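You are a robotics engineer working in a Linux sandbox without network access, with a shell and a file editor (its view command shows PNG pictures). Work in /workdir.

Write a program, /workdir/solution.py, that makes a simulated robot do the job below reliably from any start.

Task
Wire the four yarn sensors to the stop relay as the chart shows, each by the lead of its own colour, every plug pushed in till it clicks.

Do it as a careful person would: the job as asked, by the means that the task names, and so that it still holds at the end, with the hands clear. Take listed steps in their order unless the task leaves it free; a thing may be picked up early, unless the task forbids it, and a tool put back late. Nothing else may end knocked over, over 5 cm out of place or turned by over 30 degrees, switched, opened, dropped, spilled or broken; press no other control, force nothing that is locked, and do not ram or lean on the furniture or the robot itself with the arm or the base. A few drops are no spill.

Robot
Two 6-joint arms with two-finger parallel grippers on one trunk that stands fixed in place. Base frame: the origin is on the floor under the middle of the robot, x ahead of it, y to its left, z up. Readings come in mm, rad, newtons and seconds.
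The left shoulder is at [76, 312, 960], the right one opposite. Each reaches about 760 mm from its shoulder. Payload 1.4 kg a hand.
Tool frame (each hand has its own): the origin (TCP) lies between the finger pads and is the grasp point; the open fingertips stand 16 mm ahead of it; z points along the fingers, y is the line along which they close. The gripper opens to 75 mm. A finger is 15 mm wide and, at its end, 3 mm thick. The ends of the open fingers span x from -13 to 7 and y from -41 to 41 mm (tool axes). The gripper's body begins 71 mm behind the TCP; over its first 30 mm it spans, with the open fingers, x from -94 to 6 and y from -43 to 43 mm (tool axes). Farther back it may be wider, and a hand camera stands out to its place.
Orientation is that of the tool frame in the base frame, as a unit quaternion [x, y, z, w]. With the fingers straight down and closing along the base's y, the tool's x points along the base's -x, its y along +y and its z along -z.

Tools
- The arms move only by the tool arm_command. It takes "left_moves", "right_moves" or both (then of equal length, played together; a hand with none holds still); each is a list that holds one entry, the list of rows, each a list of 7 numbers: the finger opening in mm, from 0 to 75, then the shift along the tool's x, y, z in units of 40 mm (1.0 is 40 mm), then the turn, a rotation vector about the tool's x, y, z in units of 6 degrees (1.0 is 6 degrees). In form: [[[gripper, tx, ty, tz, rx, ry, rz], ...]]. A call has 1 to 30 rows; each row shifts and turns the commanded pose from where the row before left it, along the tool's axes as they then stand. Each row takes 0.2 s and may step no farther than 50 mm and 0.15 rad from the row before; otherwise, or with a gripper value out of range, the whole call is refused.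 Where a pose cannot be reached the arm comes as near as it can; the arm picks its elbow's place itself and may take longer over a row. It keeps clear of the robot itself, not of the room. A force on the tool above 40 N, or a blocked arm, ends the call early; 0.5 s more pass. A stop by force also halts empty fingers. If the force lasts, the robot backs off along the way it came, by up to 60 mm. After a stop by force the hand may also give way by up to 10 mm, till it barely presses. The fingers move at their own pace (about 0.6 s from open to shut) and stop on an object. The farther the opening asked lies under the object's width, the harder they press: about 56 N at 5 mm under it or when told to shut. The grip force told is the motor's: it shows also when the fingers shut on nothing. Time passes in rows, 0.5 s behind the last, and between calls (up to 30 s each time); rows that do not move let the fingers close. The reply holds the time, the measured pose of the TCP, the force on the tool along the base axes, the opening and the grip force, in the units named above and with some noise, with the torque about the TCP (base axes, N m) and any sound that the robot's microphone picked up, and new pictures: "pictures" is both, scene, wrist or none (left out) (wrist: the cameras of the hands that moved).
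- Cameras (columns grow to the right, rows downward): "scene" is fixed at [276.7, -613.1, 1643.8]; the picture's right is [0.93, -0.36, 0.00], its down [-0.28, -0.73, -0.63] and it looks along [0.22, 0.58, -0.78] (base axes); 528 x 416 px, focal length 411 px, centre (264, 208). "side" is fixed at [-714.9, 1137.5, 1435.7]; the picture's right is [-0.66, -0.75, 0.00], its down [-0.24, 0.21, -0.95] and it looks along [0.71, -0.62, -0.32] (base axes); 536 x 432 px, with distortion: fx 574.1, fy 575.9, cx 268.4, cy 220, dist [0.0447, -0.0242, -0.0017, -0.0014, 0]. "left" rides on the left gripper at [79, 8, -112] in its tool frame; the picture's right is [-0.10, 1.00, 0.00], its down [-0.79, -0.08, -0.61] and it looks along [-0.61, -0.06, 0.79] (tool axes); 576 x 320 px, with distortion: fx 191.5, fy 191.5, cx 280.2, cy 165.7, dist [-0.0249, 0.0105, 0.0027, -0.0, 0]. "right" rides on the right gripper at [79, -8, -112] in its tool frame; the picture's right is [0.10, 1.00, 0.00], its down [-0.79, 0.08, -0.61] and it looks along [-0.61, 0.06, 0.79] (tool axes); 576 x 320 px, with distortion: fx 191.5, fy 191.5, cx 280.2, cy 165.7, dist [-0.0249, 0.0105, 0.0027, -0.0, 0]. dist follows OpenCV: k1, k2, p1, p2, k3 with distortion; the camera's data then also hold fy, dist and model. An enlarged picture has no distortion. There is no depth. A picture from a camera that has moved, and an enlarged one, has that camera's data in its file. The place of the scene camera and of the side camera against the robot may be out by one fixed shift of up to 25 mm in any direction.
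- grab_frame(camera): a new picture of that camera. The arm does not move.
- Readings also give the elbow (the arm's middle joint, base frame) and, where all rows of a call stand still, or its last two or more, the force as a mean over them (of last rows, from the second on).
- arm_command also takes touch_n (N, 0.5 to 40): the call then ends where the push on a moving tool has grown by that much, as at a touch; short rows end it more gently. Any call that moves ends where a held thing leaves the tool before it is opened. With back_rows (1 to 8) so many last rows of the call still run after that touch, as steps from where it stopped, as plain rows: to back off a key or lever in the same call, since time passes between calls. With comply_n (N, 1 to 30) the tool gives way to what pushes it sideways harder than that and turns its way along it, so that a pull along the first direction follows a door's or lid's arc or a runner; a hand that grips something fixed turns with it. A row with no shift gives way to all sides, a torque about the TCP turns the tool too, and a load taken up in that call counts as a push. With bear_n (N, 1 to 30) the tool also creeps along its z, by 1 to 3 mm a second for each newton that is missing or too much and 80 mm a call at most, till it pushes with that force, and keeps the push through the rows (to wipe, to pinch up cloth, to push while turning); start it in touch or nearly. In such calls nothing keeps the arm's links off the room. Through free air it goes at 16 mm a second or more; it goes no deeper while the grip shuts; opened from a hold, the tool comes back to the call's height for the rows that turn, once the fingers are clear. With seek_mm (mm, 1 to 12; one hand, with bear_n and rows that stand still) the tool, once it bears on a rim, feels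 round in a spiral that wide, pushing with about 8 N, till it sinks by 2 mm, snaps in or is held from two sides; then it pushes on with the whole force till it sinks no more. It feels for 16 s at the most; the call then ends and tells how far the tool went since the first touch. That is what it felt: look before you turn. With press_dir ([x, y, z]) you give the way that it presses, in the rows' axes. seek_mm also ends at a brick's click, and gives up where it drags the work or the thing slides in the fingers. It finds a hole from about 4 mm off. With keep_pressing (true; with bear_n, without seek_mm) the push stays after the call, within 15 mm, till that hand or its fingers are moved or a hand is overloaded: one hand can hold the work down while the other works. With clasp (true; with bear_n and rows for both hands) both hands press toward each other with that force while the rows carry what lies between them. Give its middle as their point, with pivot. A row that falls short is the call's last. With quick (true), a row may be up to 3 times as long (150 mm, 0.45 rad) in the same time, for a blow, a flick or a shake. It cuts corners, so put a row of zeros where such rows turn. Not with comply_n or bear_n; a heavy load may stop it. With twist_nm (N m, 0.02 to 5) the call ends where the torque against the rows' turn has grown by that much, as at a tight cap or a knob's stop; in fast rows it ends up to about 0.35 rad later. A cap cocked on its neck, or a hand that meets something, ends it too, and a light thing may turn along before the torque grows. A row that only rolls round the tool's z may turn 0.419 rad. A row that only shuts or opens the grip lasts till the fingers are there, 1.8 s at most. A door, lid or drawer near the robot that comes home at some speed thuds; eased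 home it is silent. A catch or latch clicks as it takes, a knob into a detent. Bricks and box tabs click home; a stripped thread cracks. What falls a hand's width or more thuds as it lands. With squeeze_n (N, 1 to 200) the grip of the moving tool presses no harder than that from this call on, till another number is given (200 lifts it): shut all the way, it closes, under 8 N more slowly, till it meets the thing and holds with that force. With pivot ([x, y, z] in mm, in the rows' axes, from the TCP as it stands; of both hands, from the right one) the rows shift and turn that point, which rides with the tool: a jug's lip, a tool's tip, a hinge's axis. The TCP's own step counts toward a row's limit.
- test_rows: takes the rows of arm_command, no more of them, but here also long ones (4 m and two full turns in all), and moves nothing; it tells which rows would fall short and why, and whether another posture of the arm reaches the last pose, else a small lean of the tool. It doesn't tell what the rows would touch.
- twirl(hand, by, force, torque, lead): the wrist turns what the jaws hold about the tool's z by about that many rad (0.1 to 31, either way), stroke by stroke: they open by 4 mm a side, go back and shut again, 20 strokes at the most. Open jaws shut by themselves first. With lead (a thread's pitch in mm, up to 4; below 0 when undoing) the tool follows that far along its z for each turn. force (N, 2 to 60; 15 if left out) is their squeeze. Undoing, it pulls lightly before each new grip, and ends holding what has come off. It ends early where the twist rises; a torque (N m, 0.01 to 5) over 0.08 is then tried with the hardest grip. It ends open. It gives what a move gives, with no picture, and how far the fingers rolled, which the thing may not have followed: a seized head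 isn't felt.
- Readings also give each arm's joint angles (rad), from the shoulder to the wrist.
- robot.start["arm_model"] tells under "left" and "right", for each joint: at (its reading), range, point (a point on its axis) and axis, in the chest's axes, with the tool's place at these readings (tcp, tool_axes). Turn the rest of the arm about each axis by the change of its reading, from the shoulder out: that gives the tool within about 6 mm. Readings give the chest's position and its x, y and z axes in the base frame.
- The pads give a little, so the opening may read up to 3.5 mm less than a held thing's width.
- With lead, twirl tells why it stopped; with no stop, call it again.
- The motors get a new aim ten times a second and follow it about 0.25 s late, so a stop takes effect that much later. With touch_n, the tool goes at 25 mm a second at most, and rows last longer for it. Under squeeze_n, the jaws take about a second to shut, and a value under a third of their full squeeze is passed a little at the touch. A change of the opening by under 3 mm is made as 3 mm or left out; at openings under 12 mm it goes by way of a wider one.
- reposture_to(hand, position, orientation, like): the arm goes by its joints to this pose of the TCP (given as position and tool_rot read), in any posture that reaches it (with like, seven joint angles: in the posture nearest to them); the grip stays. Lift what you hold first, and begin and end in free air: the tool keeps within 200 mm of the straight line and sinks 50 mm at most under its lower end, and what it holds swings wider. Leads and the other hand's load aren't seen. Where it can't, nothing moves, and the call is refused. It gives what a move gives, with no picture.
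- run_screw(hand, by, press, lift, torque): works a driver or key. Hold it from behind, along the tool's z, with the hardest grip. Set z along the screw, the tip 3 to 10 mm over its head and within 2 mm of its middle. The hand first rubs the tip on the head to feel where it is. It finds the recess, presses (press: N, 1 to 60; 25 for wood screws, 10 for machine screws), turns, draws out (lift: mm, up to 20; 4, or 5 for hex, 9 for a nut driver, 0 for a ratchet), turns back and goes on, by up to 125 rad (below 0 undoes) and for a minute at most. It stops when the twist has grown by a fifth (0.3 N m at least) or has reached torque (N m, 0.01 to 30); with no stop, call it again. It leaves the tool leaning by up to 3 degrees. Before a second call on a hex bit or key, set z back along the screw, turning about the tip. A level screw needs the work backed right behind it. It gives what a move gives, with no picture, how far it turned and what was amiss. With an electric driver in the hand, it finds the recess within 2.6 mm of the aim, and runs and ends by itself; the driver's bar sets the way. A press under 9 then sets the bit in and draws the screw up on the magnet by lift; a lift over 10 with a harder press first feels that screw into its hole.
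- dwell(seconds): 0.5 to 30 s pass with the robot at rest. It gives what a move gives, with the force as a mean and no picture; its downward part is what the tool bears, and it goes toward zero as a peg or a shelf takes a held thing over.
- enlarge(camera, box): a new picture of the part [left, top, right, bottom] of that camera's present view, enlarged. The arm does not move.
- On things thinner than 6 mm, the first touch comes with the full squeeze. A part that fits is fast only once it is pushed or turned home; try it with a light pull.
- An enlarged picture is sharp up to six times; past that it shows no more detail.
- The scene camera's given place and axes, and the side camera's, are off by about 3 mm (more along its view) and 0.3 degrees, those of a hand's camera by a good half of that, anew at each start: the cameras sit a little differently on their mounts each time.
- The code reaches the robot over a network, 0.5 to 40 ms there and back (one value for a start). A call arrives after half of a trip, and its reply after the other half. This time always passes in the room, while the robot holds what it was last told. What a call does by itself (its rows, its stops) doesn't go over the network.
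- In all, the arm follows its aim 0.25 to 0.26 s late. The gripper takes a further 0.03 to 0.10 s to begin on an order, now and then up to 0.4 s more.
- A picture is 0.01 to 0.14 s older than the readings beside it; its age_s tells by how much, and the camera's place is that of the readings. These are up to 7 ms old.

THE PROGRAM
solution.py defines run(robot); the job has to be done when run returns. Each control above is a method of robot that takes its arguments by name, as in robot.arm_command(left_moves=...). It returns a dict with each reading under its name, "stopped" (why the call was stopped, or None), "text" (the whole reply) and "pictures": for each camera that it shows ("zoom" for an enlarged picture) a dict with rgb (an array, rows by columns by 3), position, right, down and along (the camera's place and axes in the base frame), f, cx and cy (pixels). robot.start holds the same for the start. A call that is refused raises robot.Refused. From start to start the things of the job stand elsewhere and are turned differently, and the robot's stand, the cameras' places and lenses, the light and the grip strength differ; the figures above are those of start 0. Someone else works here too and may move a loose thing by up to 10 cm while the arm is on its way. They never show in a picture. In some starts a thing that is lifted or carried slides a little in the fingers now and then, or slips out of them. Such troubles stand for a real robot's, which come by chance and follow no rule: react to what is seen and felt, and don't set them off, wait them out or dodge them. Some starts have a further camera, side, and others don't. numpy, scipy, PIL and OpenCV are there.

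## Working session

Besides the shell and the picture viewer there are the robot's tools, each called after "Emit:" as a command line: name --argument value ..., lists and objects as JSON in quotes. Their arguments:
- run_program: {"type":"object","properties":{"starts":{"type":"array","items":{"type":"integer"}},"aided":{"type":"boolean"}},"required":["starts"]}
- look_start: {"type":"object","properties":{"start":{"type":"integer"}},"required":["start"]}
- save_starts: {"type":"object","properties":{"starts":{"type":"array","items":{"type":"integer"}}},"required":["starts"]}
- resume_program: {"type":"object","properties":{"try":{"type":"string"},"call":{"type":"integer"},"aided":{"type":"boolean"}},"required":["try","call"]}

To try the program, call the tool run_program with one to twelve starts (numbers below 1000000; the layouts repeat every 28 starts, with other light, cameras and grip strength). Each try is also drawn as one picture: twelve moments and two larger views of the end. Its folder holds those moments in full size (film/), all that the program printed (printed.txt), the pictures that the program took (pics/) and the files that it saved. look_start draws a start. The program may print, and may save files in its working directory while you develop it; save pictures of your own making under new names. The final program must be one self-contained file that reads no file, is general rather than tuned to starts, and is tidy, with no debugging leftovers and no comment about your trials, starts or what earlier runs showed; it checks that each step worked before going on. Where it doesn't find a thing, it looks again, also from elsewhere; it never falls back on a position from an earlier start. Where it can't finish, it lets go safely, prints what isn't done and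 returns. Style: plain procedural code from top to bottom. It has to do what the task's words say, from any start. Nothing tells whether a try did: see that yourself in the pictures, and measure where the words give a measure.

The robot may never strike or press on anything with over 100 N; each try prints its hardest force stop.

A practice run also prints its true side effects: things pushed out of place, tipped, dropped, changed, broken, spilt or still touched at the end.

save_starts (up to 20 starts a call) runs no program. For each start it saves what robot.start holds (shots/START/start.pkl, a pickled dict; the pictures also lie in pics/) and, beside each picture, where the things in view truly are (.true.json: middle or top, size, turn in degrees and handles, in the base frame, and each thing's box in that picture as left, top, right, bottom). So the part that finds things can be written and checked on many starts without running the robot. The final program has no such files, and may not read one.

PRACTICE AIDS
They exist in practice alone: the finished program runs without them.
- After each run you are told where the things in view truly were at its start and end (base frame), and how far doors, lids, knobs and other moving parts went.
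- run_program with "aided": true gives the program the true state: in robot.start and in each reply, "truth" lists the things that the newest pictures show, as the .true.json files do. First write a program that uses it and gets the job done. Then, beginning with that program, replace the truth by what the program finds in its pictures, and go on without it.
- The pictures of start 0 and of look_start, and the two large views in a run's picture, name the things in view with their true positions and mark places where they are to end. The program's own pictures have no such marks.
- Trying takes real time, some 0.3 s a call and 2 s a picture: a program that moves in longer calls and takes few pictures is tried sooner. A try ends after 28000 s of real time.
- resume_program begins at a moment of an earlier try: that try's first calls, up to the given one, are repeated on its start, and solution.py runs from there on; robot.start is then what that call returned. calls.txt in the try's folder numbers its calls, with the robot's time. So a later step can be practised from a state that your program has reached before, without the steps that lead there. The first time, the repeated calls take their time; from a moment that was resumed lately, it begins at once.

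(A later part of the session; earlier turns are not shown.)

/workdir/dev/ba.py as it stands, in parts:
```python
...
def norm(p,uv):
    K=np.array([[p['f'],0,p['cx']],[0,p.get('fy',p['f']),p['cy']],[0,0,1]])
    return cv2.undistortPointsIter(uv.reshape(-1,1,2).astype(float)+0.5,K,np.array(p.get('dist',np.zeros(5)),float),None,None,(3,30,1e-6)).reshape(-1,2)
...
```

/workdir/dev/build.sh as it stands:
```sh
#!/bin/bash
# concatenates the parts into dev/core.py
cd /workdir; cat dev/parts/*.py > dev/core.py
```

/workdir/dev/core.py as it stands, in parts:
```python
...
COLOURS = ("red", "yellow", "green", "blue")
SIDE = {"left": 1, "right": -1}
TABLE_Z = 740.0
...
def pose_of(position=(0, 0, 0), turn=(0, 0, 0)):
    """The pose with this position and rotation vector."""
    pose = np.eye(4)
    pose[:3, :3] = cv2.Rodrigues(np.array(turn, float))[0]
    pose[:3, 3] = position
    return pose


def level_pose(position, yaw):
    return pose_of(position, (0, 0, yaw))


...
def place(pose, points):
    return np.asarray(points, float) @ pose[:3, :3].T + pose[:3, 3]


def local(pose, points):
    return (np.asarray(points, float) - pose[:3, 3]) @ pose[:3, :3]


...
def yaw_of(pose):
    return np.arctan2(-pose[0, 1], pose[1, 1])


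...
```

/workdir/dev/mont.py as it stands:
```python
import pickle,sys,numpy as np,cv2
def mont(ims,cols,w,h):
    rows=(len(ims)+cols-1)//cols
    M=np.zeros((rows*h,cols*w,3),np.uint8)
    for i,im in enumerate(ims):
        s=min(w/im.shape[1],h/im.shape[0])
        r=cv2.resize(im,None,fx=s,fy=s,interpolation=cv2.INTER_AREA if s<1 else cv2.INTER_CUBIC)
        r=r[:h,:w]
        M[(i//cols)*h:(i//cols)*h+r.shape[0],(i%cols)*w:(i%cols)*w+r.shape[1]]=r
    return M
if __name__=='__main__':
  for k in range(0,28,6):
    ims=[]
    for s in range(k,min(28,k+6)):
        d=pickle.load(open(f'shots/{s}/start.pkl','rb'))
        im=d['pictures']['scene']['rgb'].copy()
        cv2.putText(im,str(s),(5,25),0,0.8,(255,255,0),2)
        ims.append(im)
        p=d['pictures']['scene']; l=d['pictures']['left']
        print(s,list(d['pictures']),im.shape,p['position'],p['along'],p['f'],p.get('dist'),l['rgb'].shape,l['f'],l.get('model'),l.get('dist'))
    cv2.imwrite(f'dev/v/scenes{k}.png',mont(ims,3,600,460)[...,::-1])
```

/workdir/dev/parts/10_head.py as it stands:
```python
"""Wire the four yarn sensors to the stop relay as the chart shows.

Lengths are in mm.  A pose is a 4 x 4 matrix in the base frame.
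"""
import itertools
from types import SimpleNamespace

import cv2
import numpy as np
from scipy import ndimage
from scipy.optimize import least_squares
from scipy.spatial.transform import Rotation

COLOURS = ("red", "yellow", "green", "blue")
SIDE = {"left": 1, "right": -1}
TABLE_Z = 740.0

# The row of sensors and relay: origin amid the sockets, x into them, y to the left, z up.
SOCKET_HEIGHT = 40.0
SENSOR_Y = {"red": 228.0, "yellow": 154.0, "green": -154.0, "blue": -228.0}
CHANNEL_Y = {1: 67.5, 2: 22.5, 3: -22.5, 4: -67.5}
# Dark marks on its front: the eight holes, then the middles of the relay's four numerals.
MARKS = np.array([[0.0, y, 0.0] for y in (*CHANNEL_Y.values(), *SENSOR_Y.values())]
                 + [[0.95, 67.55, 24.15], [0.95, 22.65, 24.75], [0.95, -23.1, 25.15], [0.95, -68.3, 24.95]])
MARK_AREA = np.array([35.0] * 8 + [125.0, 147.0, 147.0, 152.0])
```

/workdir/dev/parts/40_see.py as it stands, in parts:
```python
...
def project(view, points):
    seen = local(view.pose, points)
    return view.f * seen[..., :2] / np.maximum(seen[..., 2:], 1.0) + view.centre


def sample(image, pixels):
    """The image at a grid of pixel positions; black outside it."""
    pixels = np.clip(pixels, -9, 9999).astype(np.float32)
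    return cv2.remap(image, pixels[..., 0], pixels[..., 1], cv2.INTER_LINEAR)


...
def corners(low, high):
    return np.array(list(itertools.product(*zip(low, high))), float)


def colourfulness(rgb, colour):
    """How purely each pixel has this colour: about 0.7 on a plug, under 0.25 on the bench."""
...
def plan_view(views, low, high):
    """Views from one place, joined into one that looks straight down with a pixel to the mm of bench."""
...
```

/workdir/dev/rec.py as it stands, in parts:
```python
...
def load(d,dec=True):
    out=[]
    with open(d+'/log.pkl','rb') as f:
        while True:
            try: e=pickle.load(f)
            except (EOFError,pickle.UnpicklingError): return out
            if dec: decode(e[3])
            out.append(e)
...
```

View /workdir/dev/v/a.png

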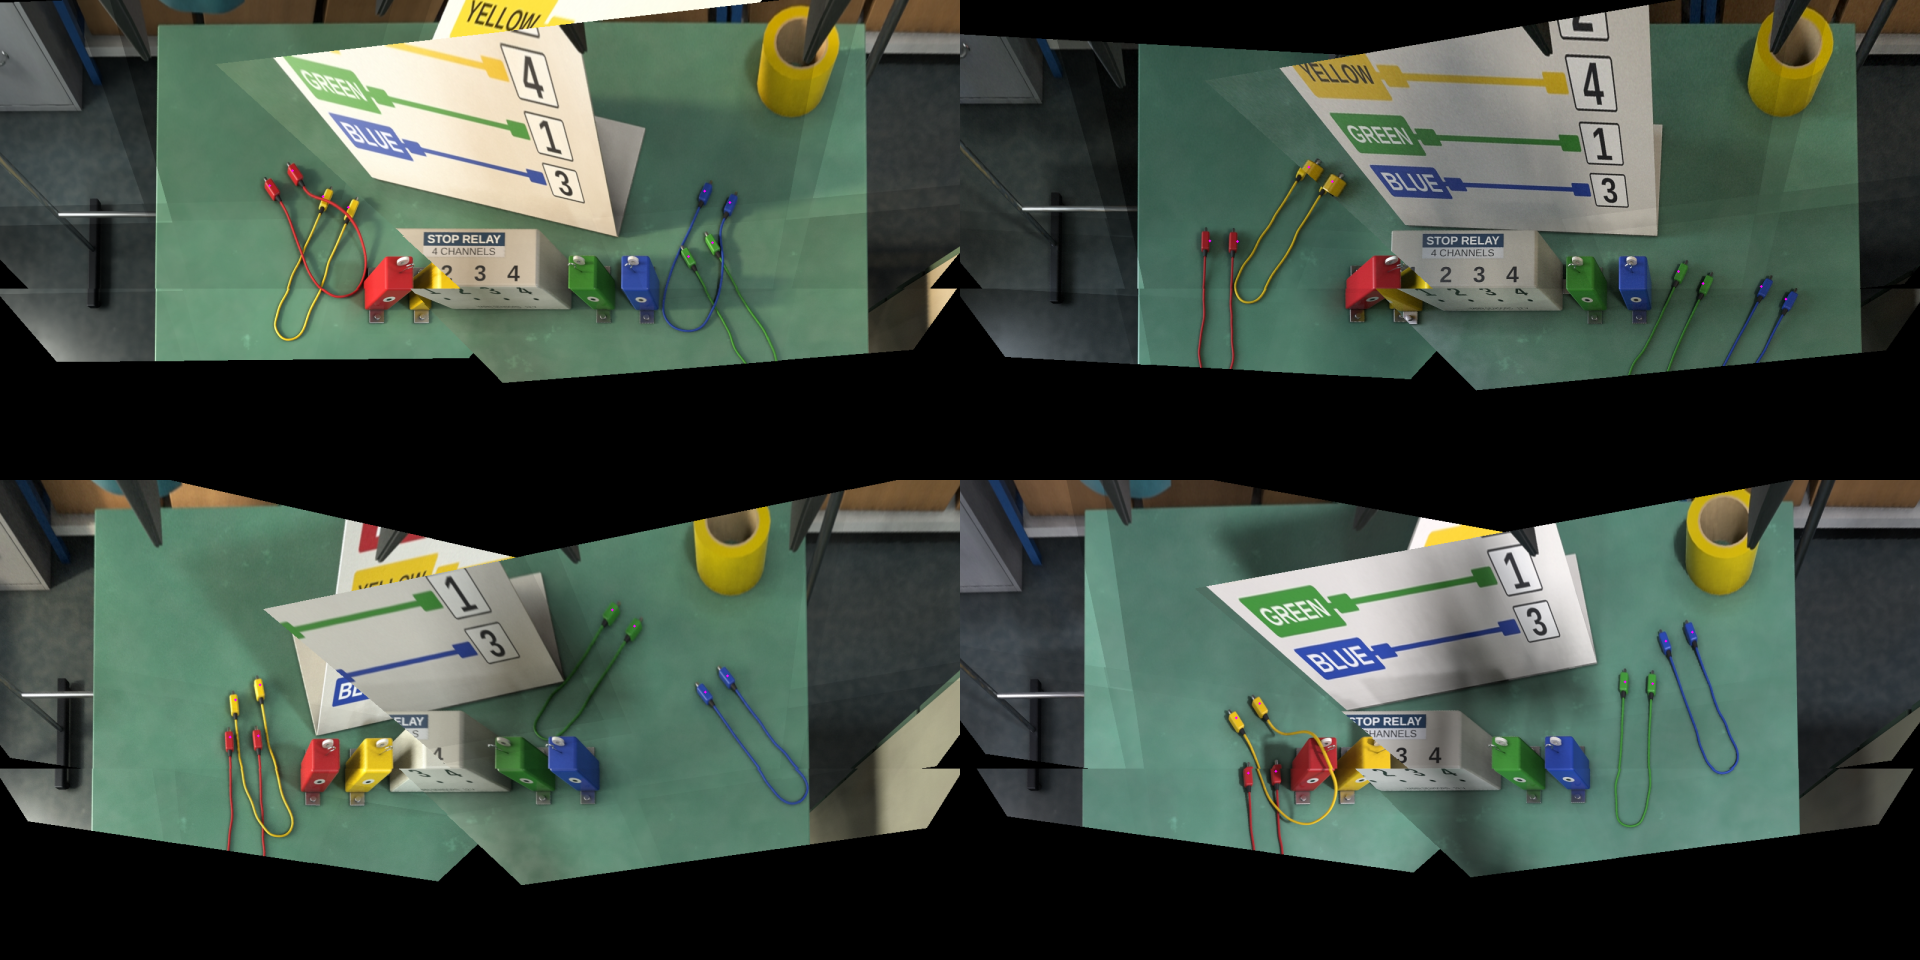

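View /workdir/dev/v/b.png

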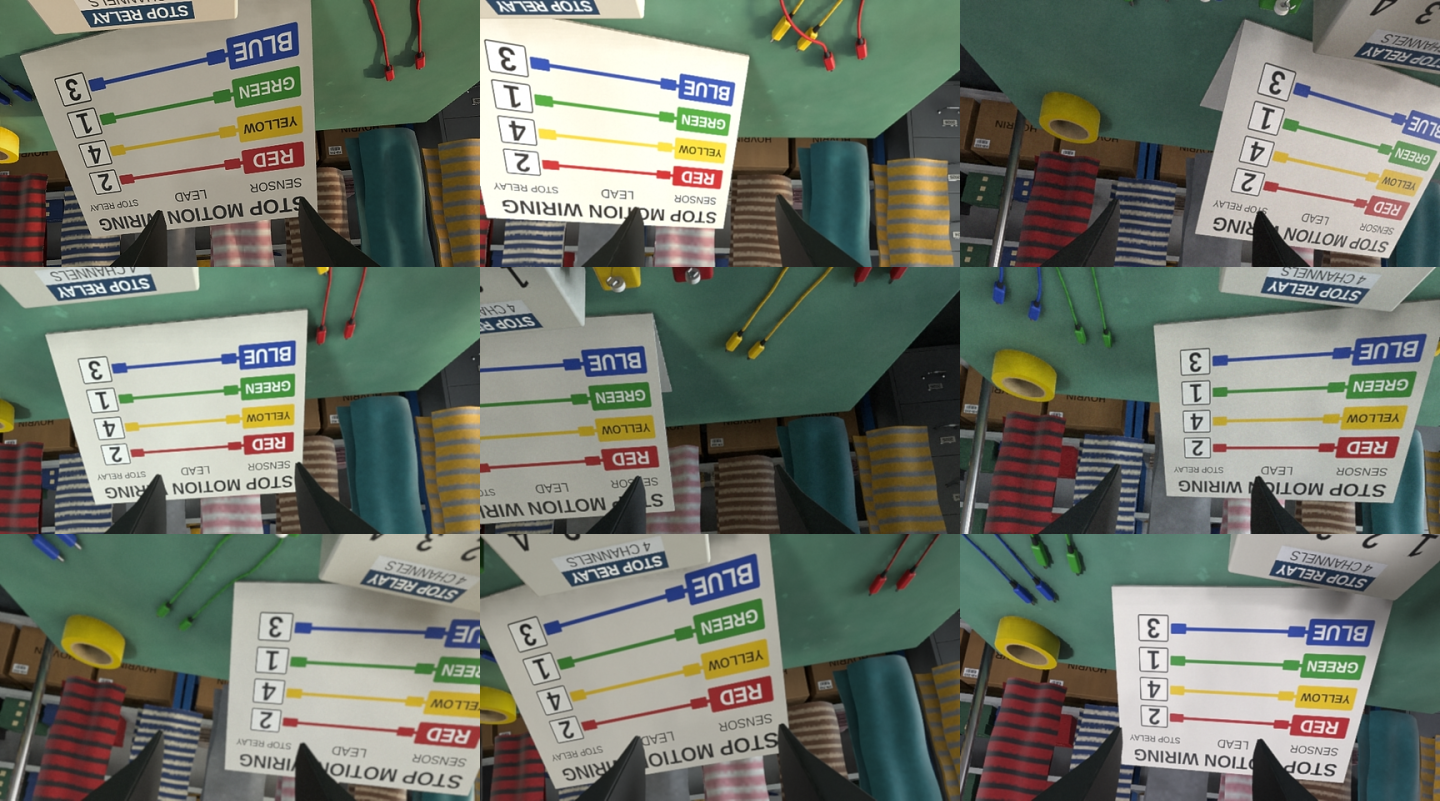

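```bash
cd /workdir; cat >> dev/parts/10_head.py <<'EOF'

# A plug: origin amid its square body, x toward the pin, z up.
BODY_HALF = np.array([14.0, 6.5, 6.5])
BODY_ROUNDING = 2.5
PIN_TIP = 23.5
BOOT_END = -26.0
EOF
cat > dev/parts/60_plug.py <<'EOF'


# ---------------------------------------------------------------- the plugs

def body_points():
    """Points on the rounded corners of a plug's body."""
    ways = np.array([way for way in itertools.product(range(5), repeat=3) if sum(way) == 4], float)
    ways /= np.linalg.norm(ways, axis=1, keepdims=True)
    return (corners((-1, -1, -1), (1, 1, 1))[:, None] * (BODY_HALF + BODY_ROUNDING * (ways - 1))).reshape(-1, 3)


def tube_points(*rings):
    """Points on rings (x, radius) round a plug's axis."""
    return np.array([(x, radius * np.cos(a), radius * np.sin(a))
                     for x, radius in rings for a in np.radians(np.arange(0, 360, 30))])


def silhouette(pixels, shape):
    """A mask of the convex hull of these pixel positions."""
    mask = np.zeros(shape, np.uint8)
    hull = cv2.convexHull(np.round(np.clip(pixels, -5000, 5000) * 8).astype(np.int32))
    return cv2.fillConvexPoly(mask, hull, 1, shift=3) > 0


def widen(mask, radius):
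    disc = cv2.getStructuringElement(cv2.MORPH_ELLIPSE, (2 * radius + 1, 2 * radius + 1))
    return cv2.dilate(mask.astype(np.uint8), disc) > 0


def lying_plugs(plan, colour, allowed):
    """Poses of this colour's plugs in a plan view: a coloured block, bare bench round it, a dark boot."""
    tinted = np.clip((colourfulness(plan.rgb, colour) - 0.22) / 0.2, 0, 1)
    light = plan.rgb.max(2)
    dark = np.clip(1.4 * (1 - light / (cv2.morphologyEx(light, cv2.MORPH_CLOSE, np.ones((19, 19))) + 1)), 0, 1)
    layers = (tinted, dark * (1 - tinted))
    thickness = cv2.distanceTransform(((tinted > 0.5) & allowed).astype(np.uint8), cv2.DIST_L2, 5)
    peaks = np.argwhere((thickness > 4.5) & (thickness == ndimage.maximum_filter(thickness, 9)))
    body, boot = body_points(), tube_points((-BODY_HALF[0], 3.2), (BOOT_END, 2.0))
    cord = tube_points((BOOT_END - 2, 1.5), (BOOT_END - 10, 1.5))
    found, tried, half, reach = [], [], 45, 14
    for peak in peaks[:, ::-1]:
        if any(abs(peak - other).max() < 8 for other in tried):
            continue
        tried.append(peak)
        windows = [cv2.getRectSubPix(layer, (2 * (half + reach) + 1,) * 2, peak.tolist()) for layer in layers]
        middle = on_level(plan, peak, TABLE_Z + BODY_HALF[2])
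        for yaw in np.radians(np.arange(-180, 180, 7.5)):
            block, neck, tail = (silhouette(project(plan, place(level_pose(middle, yaw), part)) - peak + half,
                                            (2 * half + 1,) * 2) for part in (0.93 * body, boot, cord))
            neck, around = neck & ~block, widen(block, 5) & ~widen(block, 1)
            patterns = (block / block.sum() - 0.8 * around / around.sum() + 0.25 * tail / max(tail.sum(), 1)
                        - 0.3 * neck / max(neck.sum(), 1), 0.5 * neck / max(neck.sum(), 1))
            score = sum(cv2.matchTemplate(window, pattern.astype(np.float32), cv2.TM_CCORR)
                        for window, pattern in zip(windows, patterns))
            _, best, _, where = cv2.minMaxLoc(score)
            found.append((best, level_pose(on_level(plan, peak + where - reach, middle[2]), yaw)))
    plugs = []
    for score, pose in sorted(found, key=lambda entry: -entry[0]):
        if score > 0.5 and all(np.linalg.norm(local(pose, other[:3, 3]) / (24, 11, 11)) > 1 for _, other in plugs):
            plugs.append((score, pose))
    return plugs


def outline(view, plug):
    """Evenly spread points (in the plug's frame) on the outline of its body, with their image normals."""
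    body = body_points()
    pixels = project(view, place(plug, body))
    ring = cv2.convexHull(pixels.astype(np.float32), returnPoints=False)[:, 0]
    ring = np.append(ring, ring[0])
    sides = np.diff(pixels[ring], axis=0)
    lengths = np.linalg.norm(sides, axis=1)
    run = np.append(0, np.cumsum(lengths))
    stations = (np.arange(120) + 0.5) / 120 * run[-1]
    side = np.searchsorted(run, stations) - 1
    points = np.transpose([np.interp(stations, run, body[ring, axis]) for axis in range(3)])
    normals = sides[side, ::-1] * (1, -1) / lengths[side, None]
    boot = tube_points((-BODY_HALF[0], 5.0), (BOOT_END, 3.8), (BOOT_END - 12, 3.8))
    hidden = silhouette(project(view, place(plug, boot)), view.rgb.shape[:2]).astype(np.float32)
    free = sample(hidden, project(view, place(plug, points))[None])[0] < 0.5
    return points[free], normals[free]


def edge_offsets(view, tint, pixels, normals, reach, scale):
    """How far along each normal (in pixels) the colour ends, and whether it clearly does."""
    band = max(4, int(2 * 0.7 * scale))
    steps = np.arange(-int(2 * reach * scale) - band, int(2 * reach * scale) + band + 1) / 2
    lines = pixels[:, None] + steps[:, None] * normals[:, None]
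    drop = ndimage.correlate1d(sample(tint, lines), np.r_[np.ones(band), 0, -np.ones(band)] / band)
    drop[:, :band] = drop[:, -band:] = 0
    at = np.argmax(drop * (1 - 0.4 * abs(steps) / steps[-1]), 1).clip(band, len(steps) - band - 1)
    each = np.arange(len(at))
    across = sample(view.rgb.astype(np.float32), lines)[each[:, None], at[:, None] + np.arange(-band, band + 1)]
    across -= 0.8 * across.mean(2, keepdims=True)
    outer = across[:, -2:].mean(1, keepdims=True)
    contrast = across[:, :2].mean(1, keepdims=True) - outer
    inside = np.clip(((across - outer) * contrast).sum(2) / ((contrast ** 2).sum(2) + 1), 0.2, 0.8)
    offsets = steps[at] + (inside - 0.5).sum(1) / 0.6 / 2
    ends = lines[each, at + band]
    framed = np.all((ends > 0) & (ends < np.array(tint.shape[::-1]) - 1), axis=1)
    return offsets, (drop[each, at] > 0.3) & framed


def fit_plug(view, colour, guess, spread, start=None):
    """A plug's pose from its outline, and the share of the outline that agrees with the picture.

    `spread` tells how far off the guess may be along (mm) and about (degrees) the plug's axes.
    """
    tint = cv2.GaussianBlur(np.clip((colourfulness(view.rgb, colour) - 0.2) / 0.4, 0, 1), (0, 0), 0.8)
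    scale = view.f / local(view.pose, guess[:3, 3])[2]
    spread = np.r_[spread[:3], np.radians(spread[3:])]
    change = np.zeros(6) if start is None else np.r_[local(guess, start), 0, 0, 0] / spread

    def moved(change):
        return guess @ pose_of(*(change * spread).reshape(2, 3))

    for reach in (5.0, 4.0, 2.5, 1.5, 0.8, 0.8):
        points, normals = outline(view, moved(change))
        if len(points) < 30:
            return guess, 0.0
        pixels = project(view, place(moved(change), points))
        offsets, clear = edge_offsets(view, tint, pixels, normals, reach, scale)
        usual = max(0.1 * reach * scale, 0.4)

        def gaps(change):
            return ((project(view, place(moved(change), points)) - pixels) * normals).sum(1) - offsets

        def misses(change):
            gap = gaps(change)[clear] / usual
            return np.r_[0.6 * np.sign(gap) * np.sqrt(np.log1p(gap ** 2)), change]

        change = least_squares(misses, change, max_nfev=15).x
    return moved(change), np.mean(clear & (abs(gaps(change)) < max(0.3 * scale, 1.2)))
EOF
python3 - <<'EOF'
p='dev/parts/40_see.py'; s=open(p).read()
s=s.replace('def sample(','''def on_level(view, pixel, height):
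    """The point at this height that a pixel shows."""
    ray = view.pose[:3, :3] @ np.append((pixel - view.centre) / view.f, 1)
    return view.pose[:3, 3] + ray * (height - view.pose[2, 3]) / ray[2]


def sample(''')
open(p,'w').write(s)
EOF
dev/build.sh
cat > dev/t7.py <<'EOF'
from rec import *
import core,time
from core import *
from mont import mont
np.set_printoptions(suppress=True,precision=1,linewidth=200)
S=pickle.load(open('dev/surveys.pkl','rb')); false=[]
for s,(row,truth,PV,CH) in S.items():
    o=f'{s}'; t0=time.time()
    for name,k,vs in PV:
        if k!=8: continue
        sg=SIDE[name]; p=plan_view(vs,(480,min(sg*100,sg*650)),(850,max(sg*100,sg*650)))
        for col in (COLOURS[:2] if sg>0 else COLOURS[2:]):
            F=lying_plugs(p,col,np.ones(p.rgb.shape[:2],bool)); used=set()
            for t in truth:
                if t['name']==col+' plug':
                    m=[i for i,(sc,P) in enumerate(F) if np.linalg.norm(P[:3,3]-t['centre'])<18]
                    if not m: o+=' MISS'; continue
                    sc,P=F[m[0]]; used.add(m[0]); e=P[:2,3]-t['centre'][:2]; o+=f" {col[0]}{sc:.2f}({e[0]:.0f},{e[1]:.0f}|{np.degrees(yaw_of(P))-t['yaw']-90:.0f})"
            false+=[(round(sc,2),s,col,P[:2,3]) for i,(sc,P) in enumerate(F) if i not in used]
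    print(o,round(time.time()-t0,1))
print(sorted(false,key=lambda f:-f[0])[:8])
EOF
python3 dev/t7.py
```

```text
28 r1.36(-9,7|4) r1.36(-9,7|4) y1.49(-5,3|4) y1.45(-5,3|4) g1.42(-5,-1|4) g1.33(-5,1|4) b1.37(-7,0|2) b1.38(-7,2|2) 4.0
30 r1.35(-8,-3|-4) r1.36(-10,-2|4) y1.33(-6,-5|0) y1.38(-5,-5|0) g1.51(-4,1|0) g1.30(-5,1|0) b1.45(-5,-2|2) b1.45(-5,-2|2) 2.6
35 r1.46(-3,-6|2) r1.47(-3,-5|2) y1.47(-2,-2|1) y1.48(-3,-2|1) g1.43(-1,-0|-1) g1.43(-2,-1|-1) b1.48(-2,-0|-0) b1.47(-2,-1|-0) 2.5
36 r1.40(-1,-2|-2) r1.37(-1,-3|-2) y1.46(-3,-3|1) y1.45(-2,-1|2) g1.52(-0,0|3) g1.53(-0,-0|3) b1.35(1,2|4) b1.34(0,2|4) 2.8
38 r1.46(-2,8|2) r1.47(-2,8|2) y1.38(-4,8|2) y1.39(-3,8|2) g1.48(-4,-5|-4) g1.44(-3,-4|4) b1.40(-5,-4|6) MISS 3.1
43 r1.43(-0,7|4) r1.44(1,6|0) y1.41(2,7|2) y1.39(3,8|2) g1.38(-9,1|4) g1.38(-8,1|4) b1.37(-9,-1|-2) b1.39(-8,-1|-2) 2.7
49 r1.42(-10,1|-3) r1.48(-9,2|2) y1.42(-10,2|2) y1.37(-8,1|-2) g1.40(-11,-2|-2) g1.44(-11,-2|-2) b1.40(-5,2|0) b1.43(-6,2|0) 3.5
50 r1.34(-9,7|2) r1.37(-8,9|2) y1.47(-5,8|3) y1.49(-6,7|3) g1.46(-4,-3|2) g1.50(-3,-4|2) b1.36(-4,-2|0) b1.36(-4,-1|0) 3.9
51 r1.38(-8,-1|-4) r1.48(-6,-2|-4) y1.51(-9,1|-1) y1.44(-9,1|-1) g1.39(-3,1|4) g1.41(-3,2|4) b1.34(-5,3|2) b1.34(-4,4|2) 3.3
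54 r1.45(-8,5|0) r1.50(-6,6|0) y1.43(-5,3|-4) y1.49(-5,5|4) g1.48(-6,-1|-1) g1.47(-6,1|-1) b1.34(-7,1|-3) b1.34(-6,3|-3) 3.3
[(1.18, 51, 'red', array([491.3, 236.8])), (1.11, 38, 'blue', array([ 497.1, -342.5])), (1.06, 35, 'red', array([498.1, 338.6])), (1.04, 30, 'yellow', array([509., 111.])), (1.04, 35, 'red', array([488.2, 319.8])), (1.03, 36, 'red', array([498.2, 233.7])), (1.03, 38, 'blue', array([ 680.1, -236.7])), (1.02, 38, 'blue', array([ 494.2, -316.8]))]
```

```bash
cd /workdir; ls; ls dev dev/parts runs; cat dev/build.sh; cat dev/parts/10_head.py dev/parts/20_geom.py dev/parts/30_move.py
```

```text
dev
pics
runs
shots
solution.py
start0
dev:
__pycache__
ba.py
build.sh
core.py
err0.py
fiterr.py
geo.py
geo2.py
kin.py
looks.pkl
lst.py
m.py
mont.py
parts
rec.py
sh.py
surveys.pkl
t1.py
t2.py
t3.py
t4.py
t5.py
t6.py
t7.py
v

dev/parts:
10_head.py
20_geom.py
30_move.py
40_see.py
50_row.py
60_plug.py

runs:
003_start14
004_start1
006_start14
006_start20
006_start21
007_start3
008_start28
008_start30
008_start35
008_start36
008_start38
008_start43
008_start49
008_start50
008_start51
008_start54
#!/bin/bash
# concatenates the parts into dev/core.py
cd /workdir; cat dev/parts/*.py > dev/core.py
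"""Wire the four yarn sensors to the stop relay as the chart shows.

Lengths are in mm.  A pose is a 4 x 4 matrix in the base frame.
"""
import itertools
from types import SimpleNamespace

import cv2
import numpy as np
from scipy import ndimage
from scipy.optimize import least_squares
from scipy.spatial.transform import Rotation

COLOURS = ("red", "yellow", "green", "blue")
SIDE = {"left": 1, "right": -1}
TABLE_Z = 740.0

# The row of sensors and relay: origin amid the sockets, x into them, y to the left, z up.
SOCKET_HEIGHT = 40.0
SENSOR_Y = {"red": 228.0, "yellow": 154.0, "green": -154.0, "blue": -228.0}
CHANNEL_Y = {1: 67.5, 2: 22.5, 3: -22.5, 4: -67.5}
# Dark marks on its front: the eight holes, then the middles of the relay's four numerals.
MARKS = np.array([[0.0, y, 0.0] for y in (*CHANNEL_Y.values(), *SENSOR_Y.values())]
                 + [[0.95, 67.55, 24.15], [0.95, 22.65, 24.75], [0.95, -23.1, 25.15], [0.95, -68.3, 24.95]])
MARK_AREA = np.array([35.0] * 8 + [125.0, 147.0, 147.0, 152.0])

# A plug: origin amid its square body, x toward the pin, z up.
BODY_HALF = np.array([14.0, 6.5, 6.5])
BODY_ROUNDING = 2.5
PIN_TIP = 23.5
BOOT_END = -26.0


# ---------------------------------------------------------------- geometry

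def pose_of(position=(0, 0, 0), turn=(0, 0, 0)):
    """The pose with this position and rotation vector."""
    pose = np.eye(4)
    pose[:3, :3] = cv2.Rodrigues(np.array(turn, float))[0]
    pose[:3, 3] = position
    return pose


def level_pose(position, yaw):
    return pose_of(position, (0, 0, yaw))


def hand_pose(position, yaw, tilt):
    """A tool pose with the fingers down, then tilted forward by `tilt` degrees toward `yaw`."""
    return level_pose(position, yaw) @ pose_of(turn=(0, np.radians(180 - tilt), 0))


def place(pose, points):
    return np.asarray(points, float) @ pose[:3, :3].T + pose[:3, 3]


def local(pose, points):
    return (np.asarray(points, float) - pose[:3, 3]) @ pose[:3, :3]


def turn_of(pose):
    return Rotation.from_matrix(pose[:3, :3]).as_rotvec()


def yaw_of(pose):
    return np.arctan2(-pose[0, 1], pose[1, 1])


def between(start, end, share):
    """The pose this share of the straight way from start to end."""
    step = np.linalg.inv(start) @ end
    return start @ pose_of(share * step[:3, 3], share * turn_of(step))


def forward(arm, angles):
    """The tool's pose at these joint angles, with the joints' axes and points."""
    model, link = arm.model, arm.chest
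    axes, points = [], []
    for axis, point, turn in zip(model["axis"], model["point"], angles - model["at"]):
        axes.append(link[:3, :3] @ axis)
        points.append(place(link, point))
        joint = pose_of(turn=np.multiply(axis, turn))
        joint[:3, 3] = point - joint[:3, :3] @ point
        link = link @ joint
    tool = pose_of(model["tcp"], turn_of(np.transpose(model["tool_axes"])))
    return link @ tool, np.array(axes), np.array(points)


def inverse(arm, pose):
    """Joint angles that put the tool at this pose, or None if it is out of easy reach."""
    angles = np.array(arm.model["at"])
    low, high = np.transpose(arm.model["range"])
    spare = np.array([0.05, 0.05, 0.0, 0.25, 0.05, 0.05, 0.08])
    for _ in range(25):
        now, axes, points = forward(arm, angles)
        miss = np.r_[pose[:3, 3] - now[:3, 3], 200 * turn_of(pose @ np.linalg.inv(now))]
        if np.linalg.norm(miss) < 0.3:
            return angles
        slope = np.r_[np.cross(axes, now[:3, 3] - points).T, 200 * axes.T]
        step = np.linalg.solve(slope.T @ slope + 25 * np.eye(7), slope.T @ miss)
        angles = np.clip(angles + step / max(1, abs(step).max() / 0.5), low + spare, high - spare)
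    return None


def hidden_error(arm, angles):
    """The motion that takes the tool from where the motors read it to where it truly is."""
    tool, axes, _ = forward(arm, angles)
    return pose_of(tool[:3, 3] + arm.misplaced, arm.offsets @ axes) @ pose_of(-tool[:3, 3])


# ---------------------------------------------------------------- moving

def new_arm(robot, name):
    start = robot.start
    arm = SimpleNamespace(
        robot=robot, name=name, side=SIDE[name], model=start["arm_model"][name],
        chest=pose_of(start["chest position"], turn_of(np.transpose(start["chest axes"]))),
        offsets=np.zeros(7), misplaced=np.zeros(3), opening=75.0)
    take_reading(arm, start)
    arm.lens = start["pictures"][name]
    arm.camera = np.linalg.inv(arm.read) @ given_pose(arm.lens)
    return arm


def take_reading(arm, reply):
    arm.read = pose_of(reply[arm.name + "_position"],
                       Rotation.from_quat(reply[arm.name + "_tool_rot"]).as_rotvec())
    arm.angles = np.array(reply[arm.name + "_joint angles"])
    arm.width = reply[arm.name + "_grip_width"]
    arm.force = np.array(reply[arm.name + "_wrist_force"])


def tool_pose(arm):
    return hidden_error(arm, arm.angles) @ arm.read


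def shift(arm, step, pace=30.0, rest=0, **options):
    """Move the tool by `step`, a pose in its own axes, at `pace` mm a row; gives the reply."""
    count = np.ceil(max(np.linalg.norm(step[:3, 3]) / pace, np.linalg.norm(turn_of(step)) / 0.13, 1))
    poses = [between(np.eye(4), step, s) for s in np.linspace(0, 1, min(int(count), 30 - rest) + 1)]
    rows = []
    for before, after in zip(poses, poses[1:]):
        row = np.linalg.inv(before) @ after
        rows.append(np.r_[arm.opening, row[:3, 3] / 40, np.degrees(turn_of(row)) / 6].tolist())
    rows += [[float(arm.opening)] + [0.0] * 6] * rest
    reply = arm.robot.arm_command(**{arm.name + "_moves": [rows]}, **options)
    take_reading(arm, reply)
    return reply


def move(arm, pose, **options):
    """Move the tool straight to a true pose; gives the reply."""
    angles = inverse(arm, pose)
    aim = np.linalg.inv(hidden_error(arm, arm.angles if angles is None else angles - arm.offsets)) @ pose
    return shift(arm, np.linalg.inv(arm.read) @ aim, **options)


def settle(arm, pose, within=1.0, tries=4):
    """Work against the joints' friction till the tool is this near the pose."""
    for _ in range(tries):
        if np.linalg.norm(tool_pose(arm)[:3, 3] - pose[:3, 3]) < within:
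            return
        move(arm, pose, pace=8)


def set_fingers(arm, opening):
    arm.opening = opening
    return shift(arm, np.eye(4), rest=2)
```

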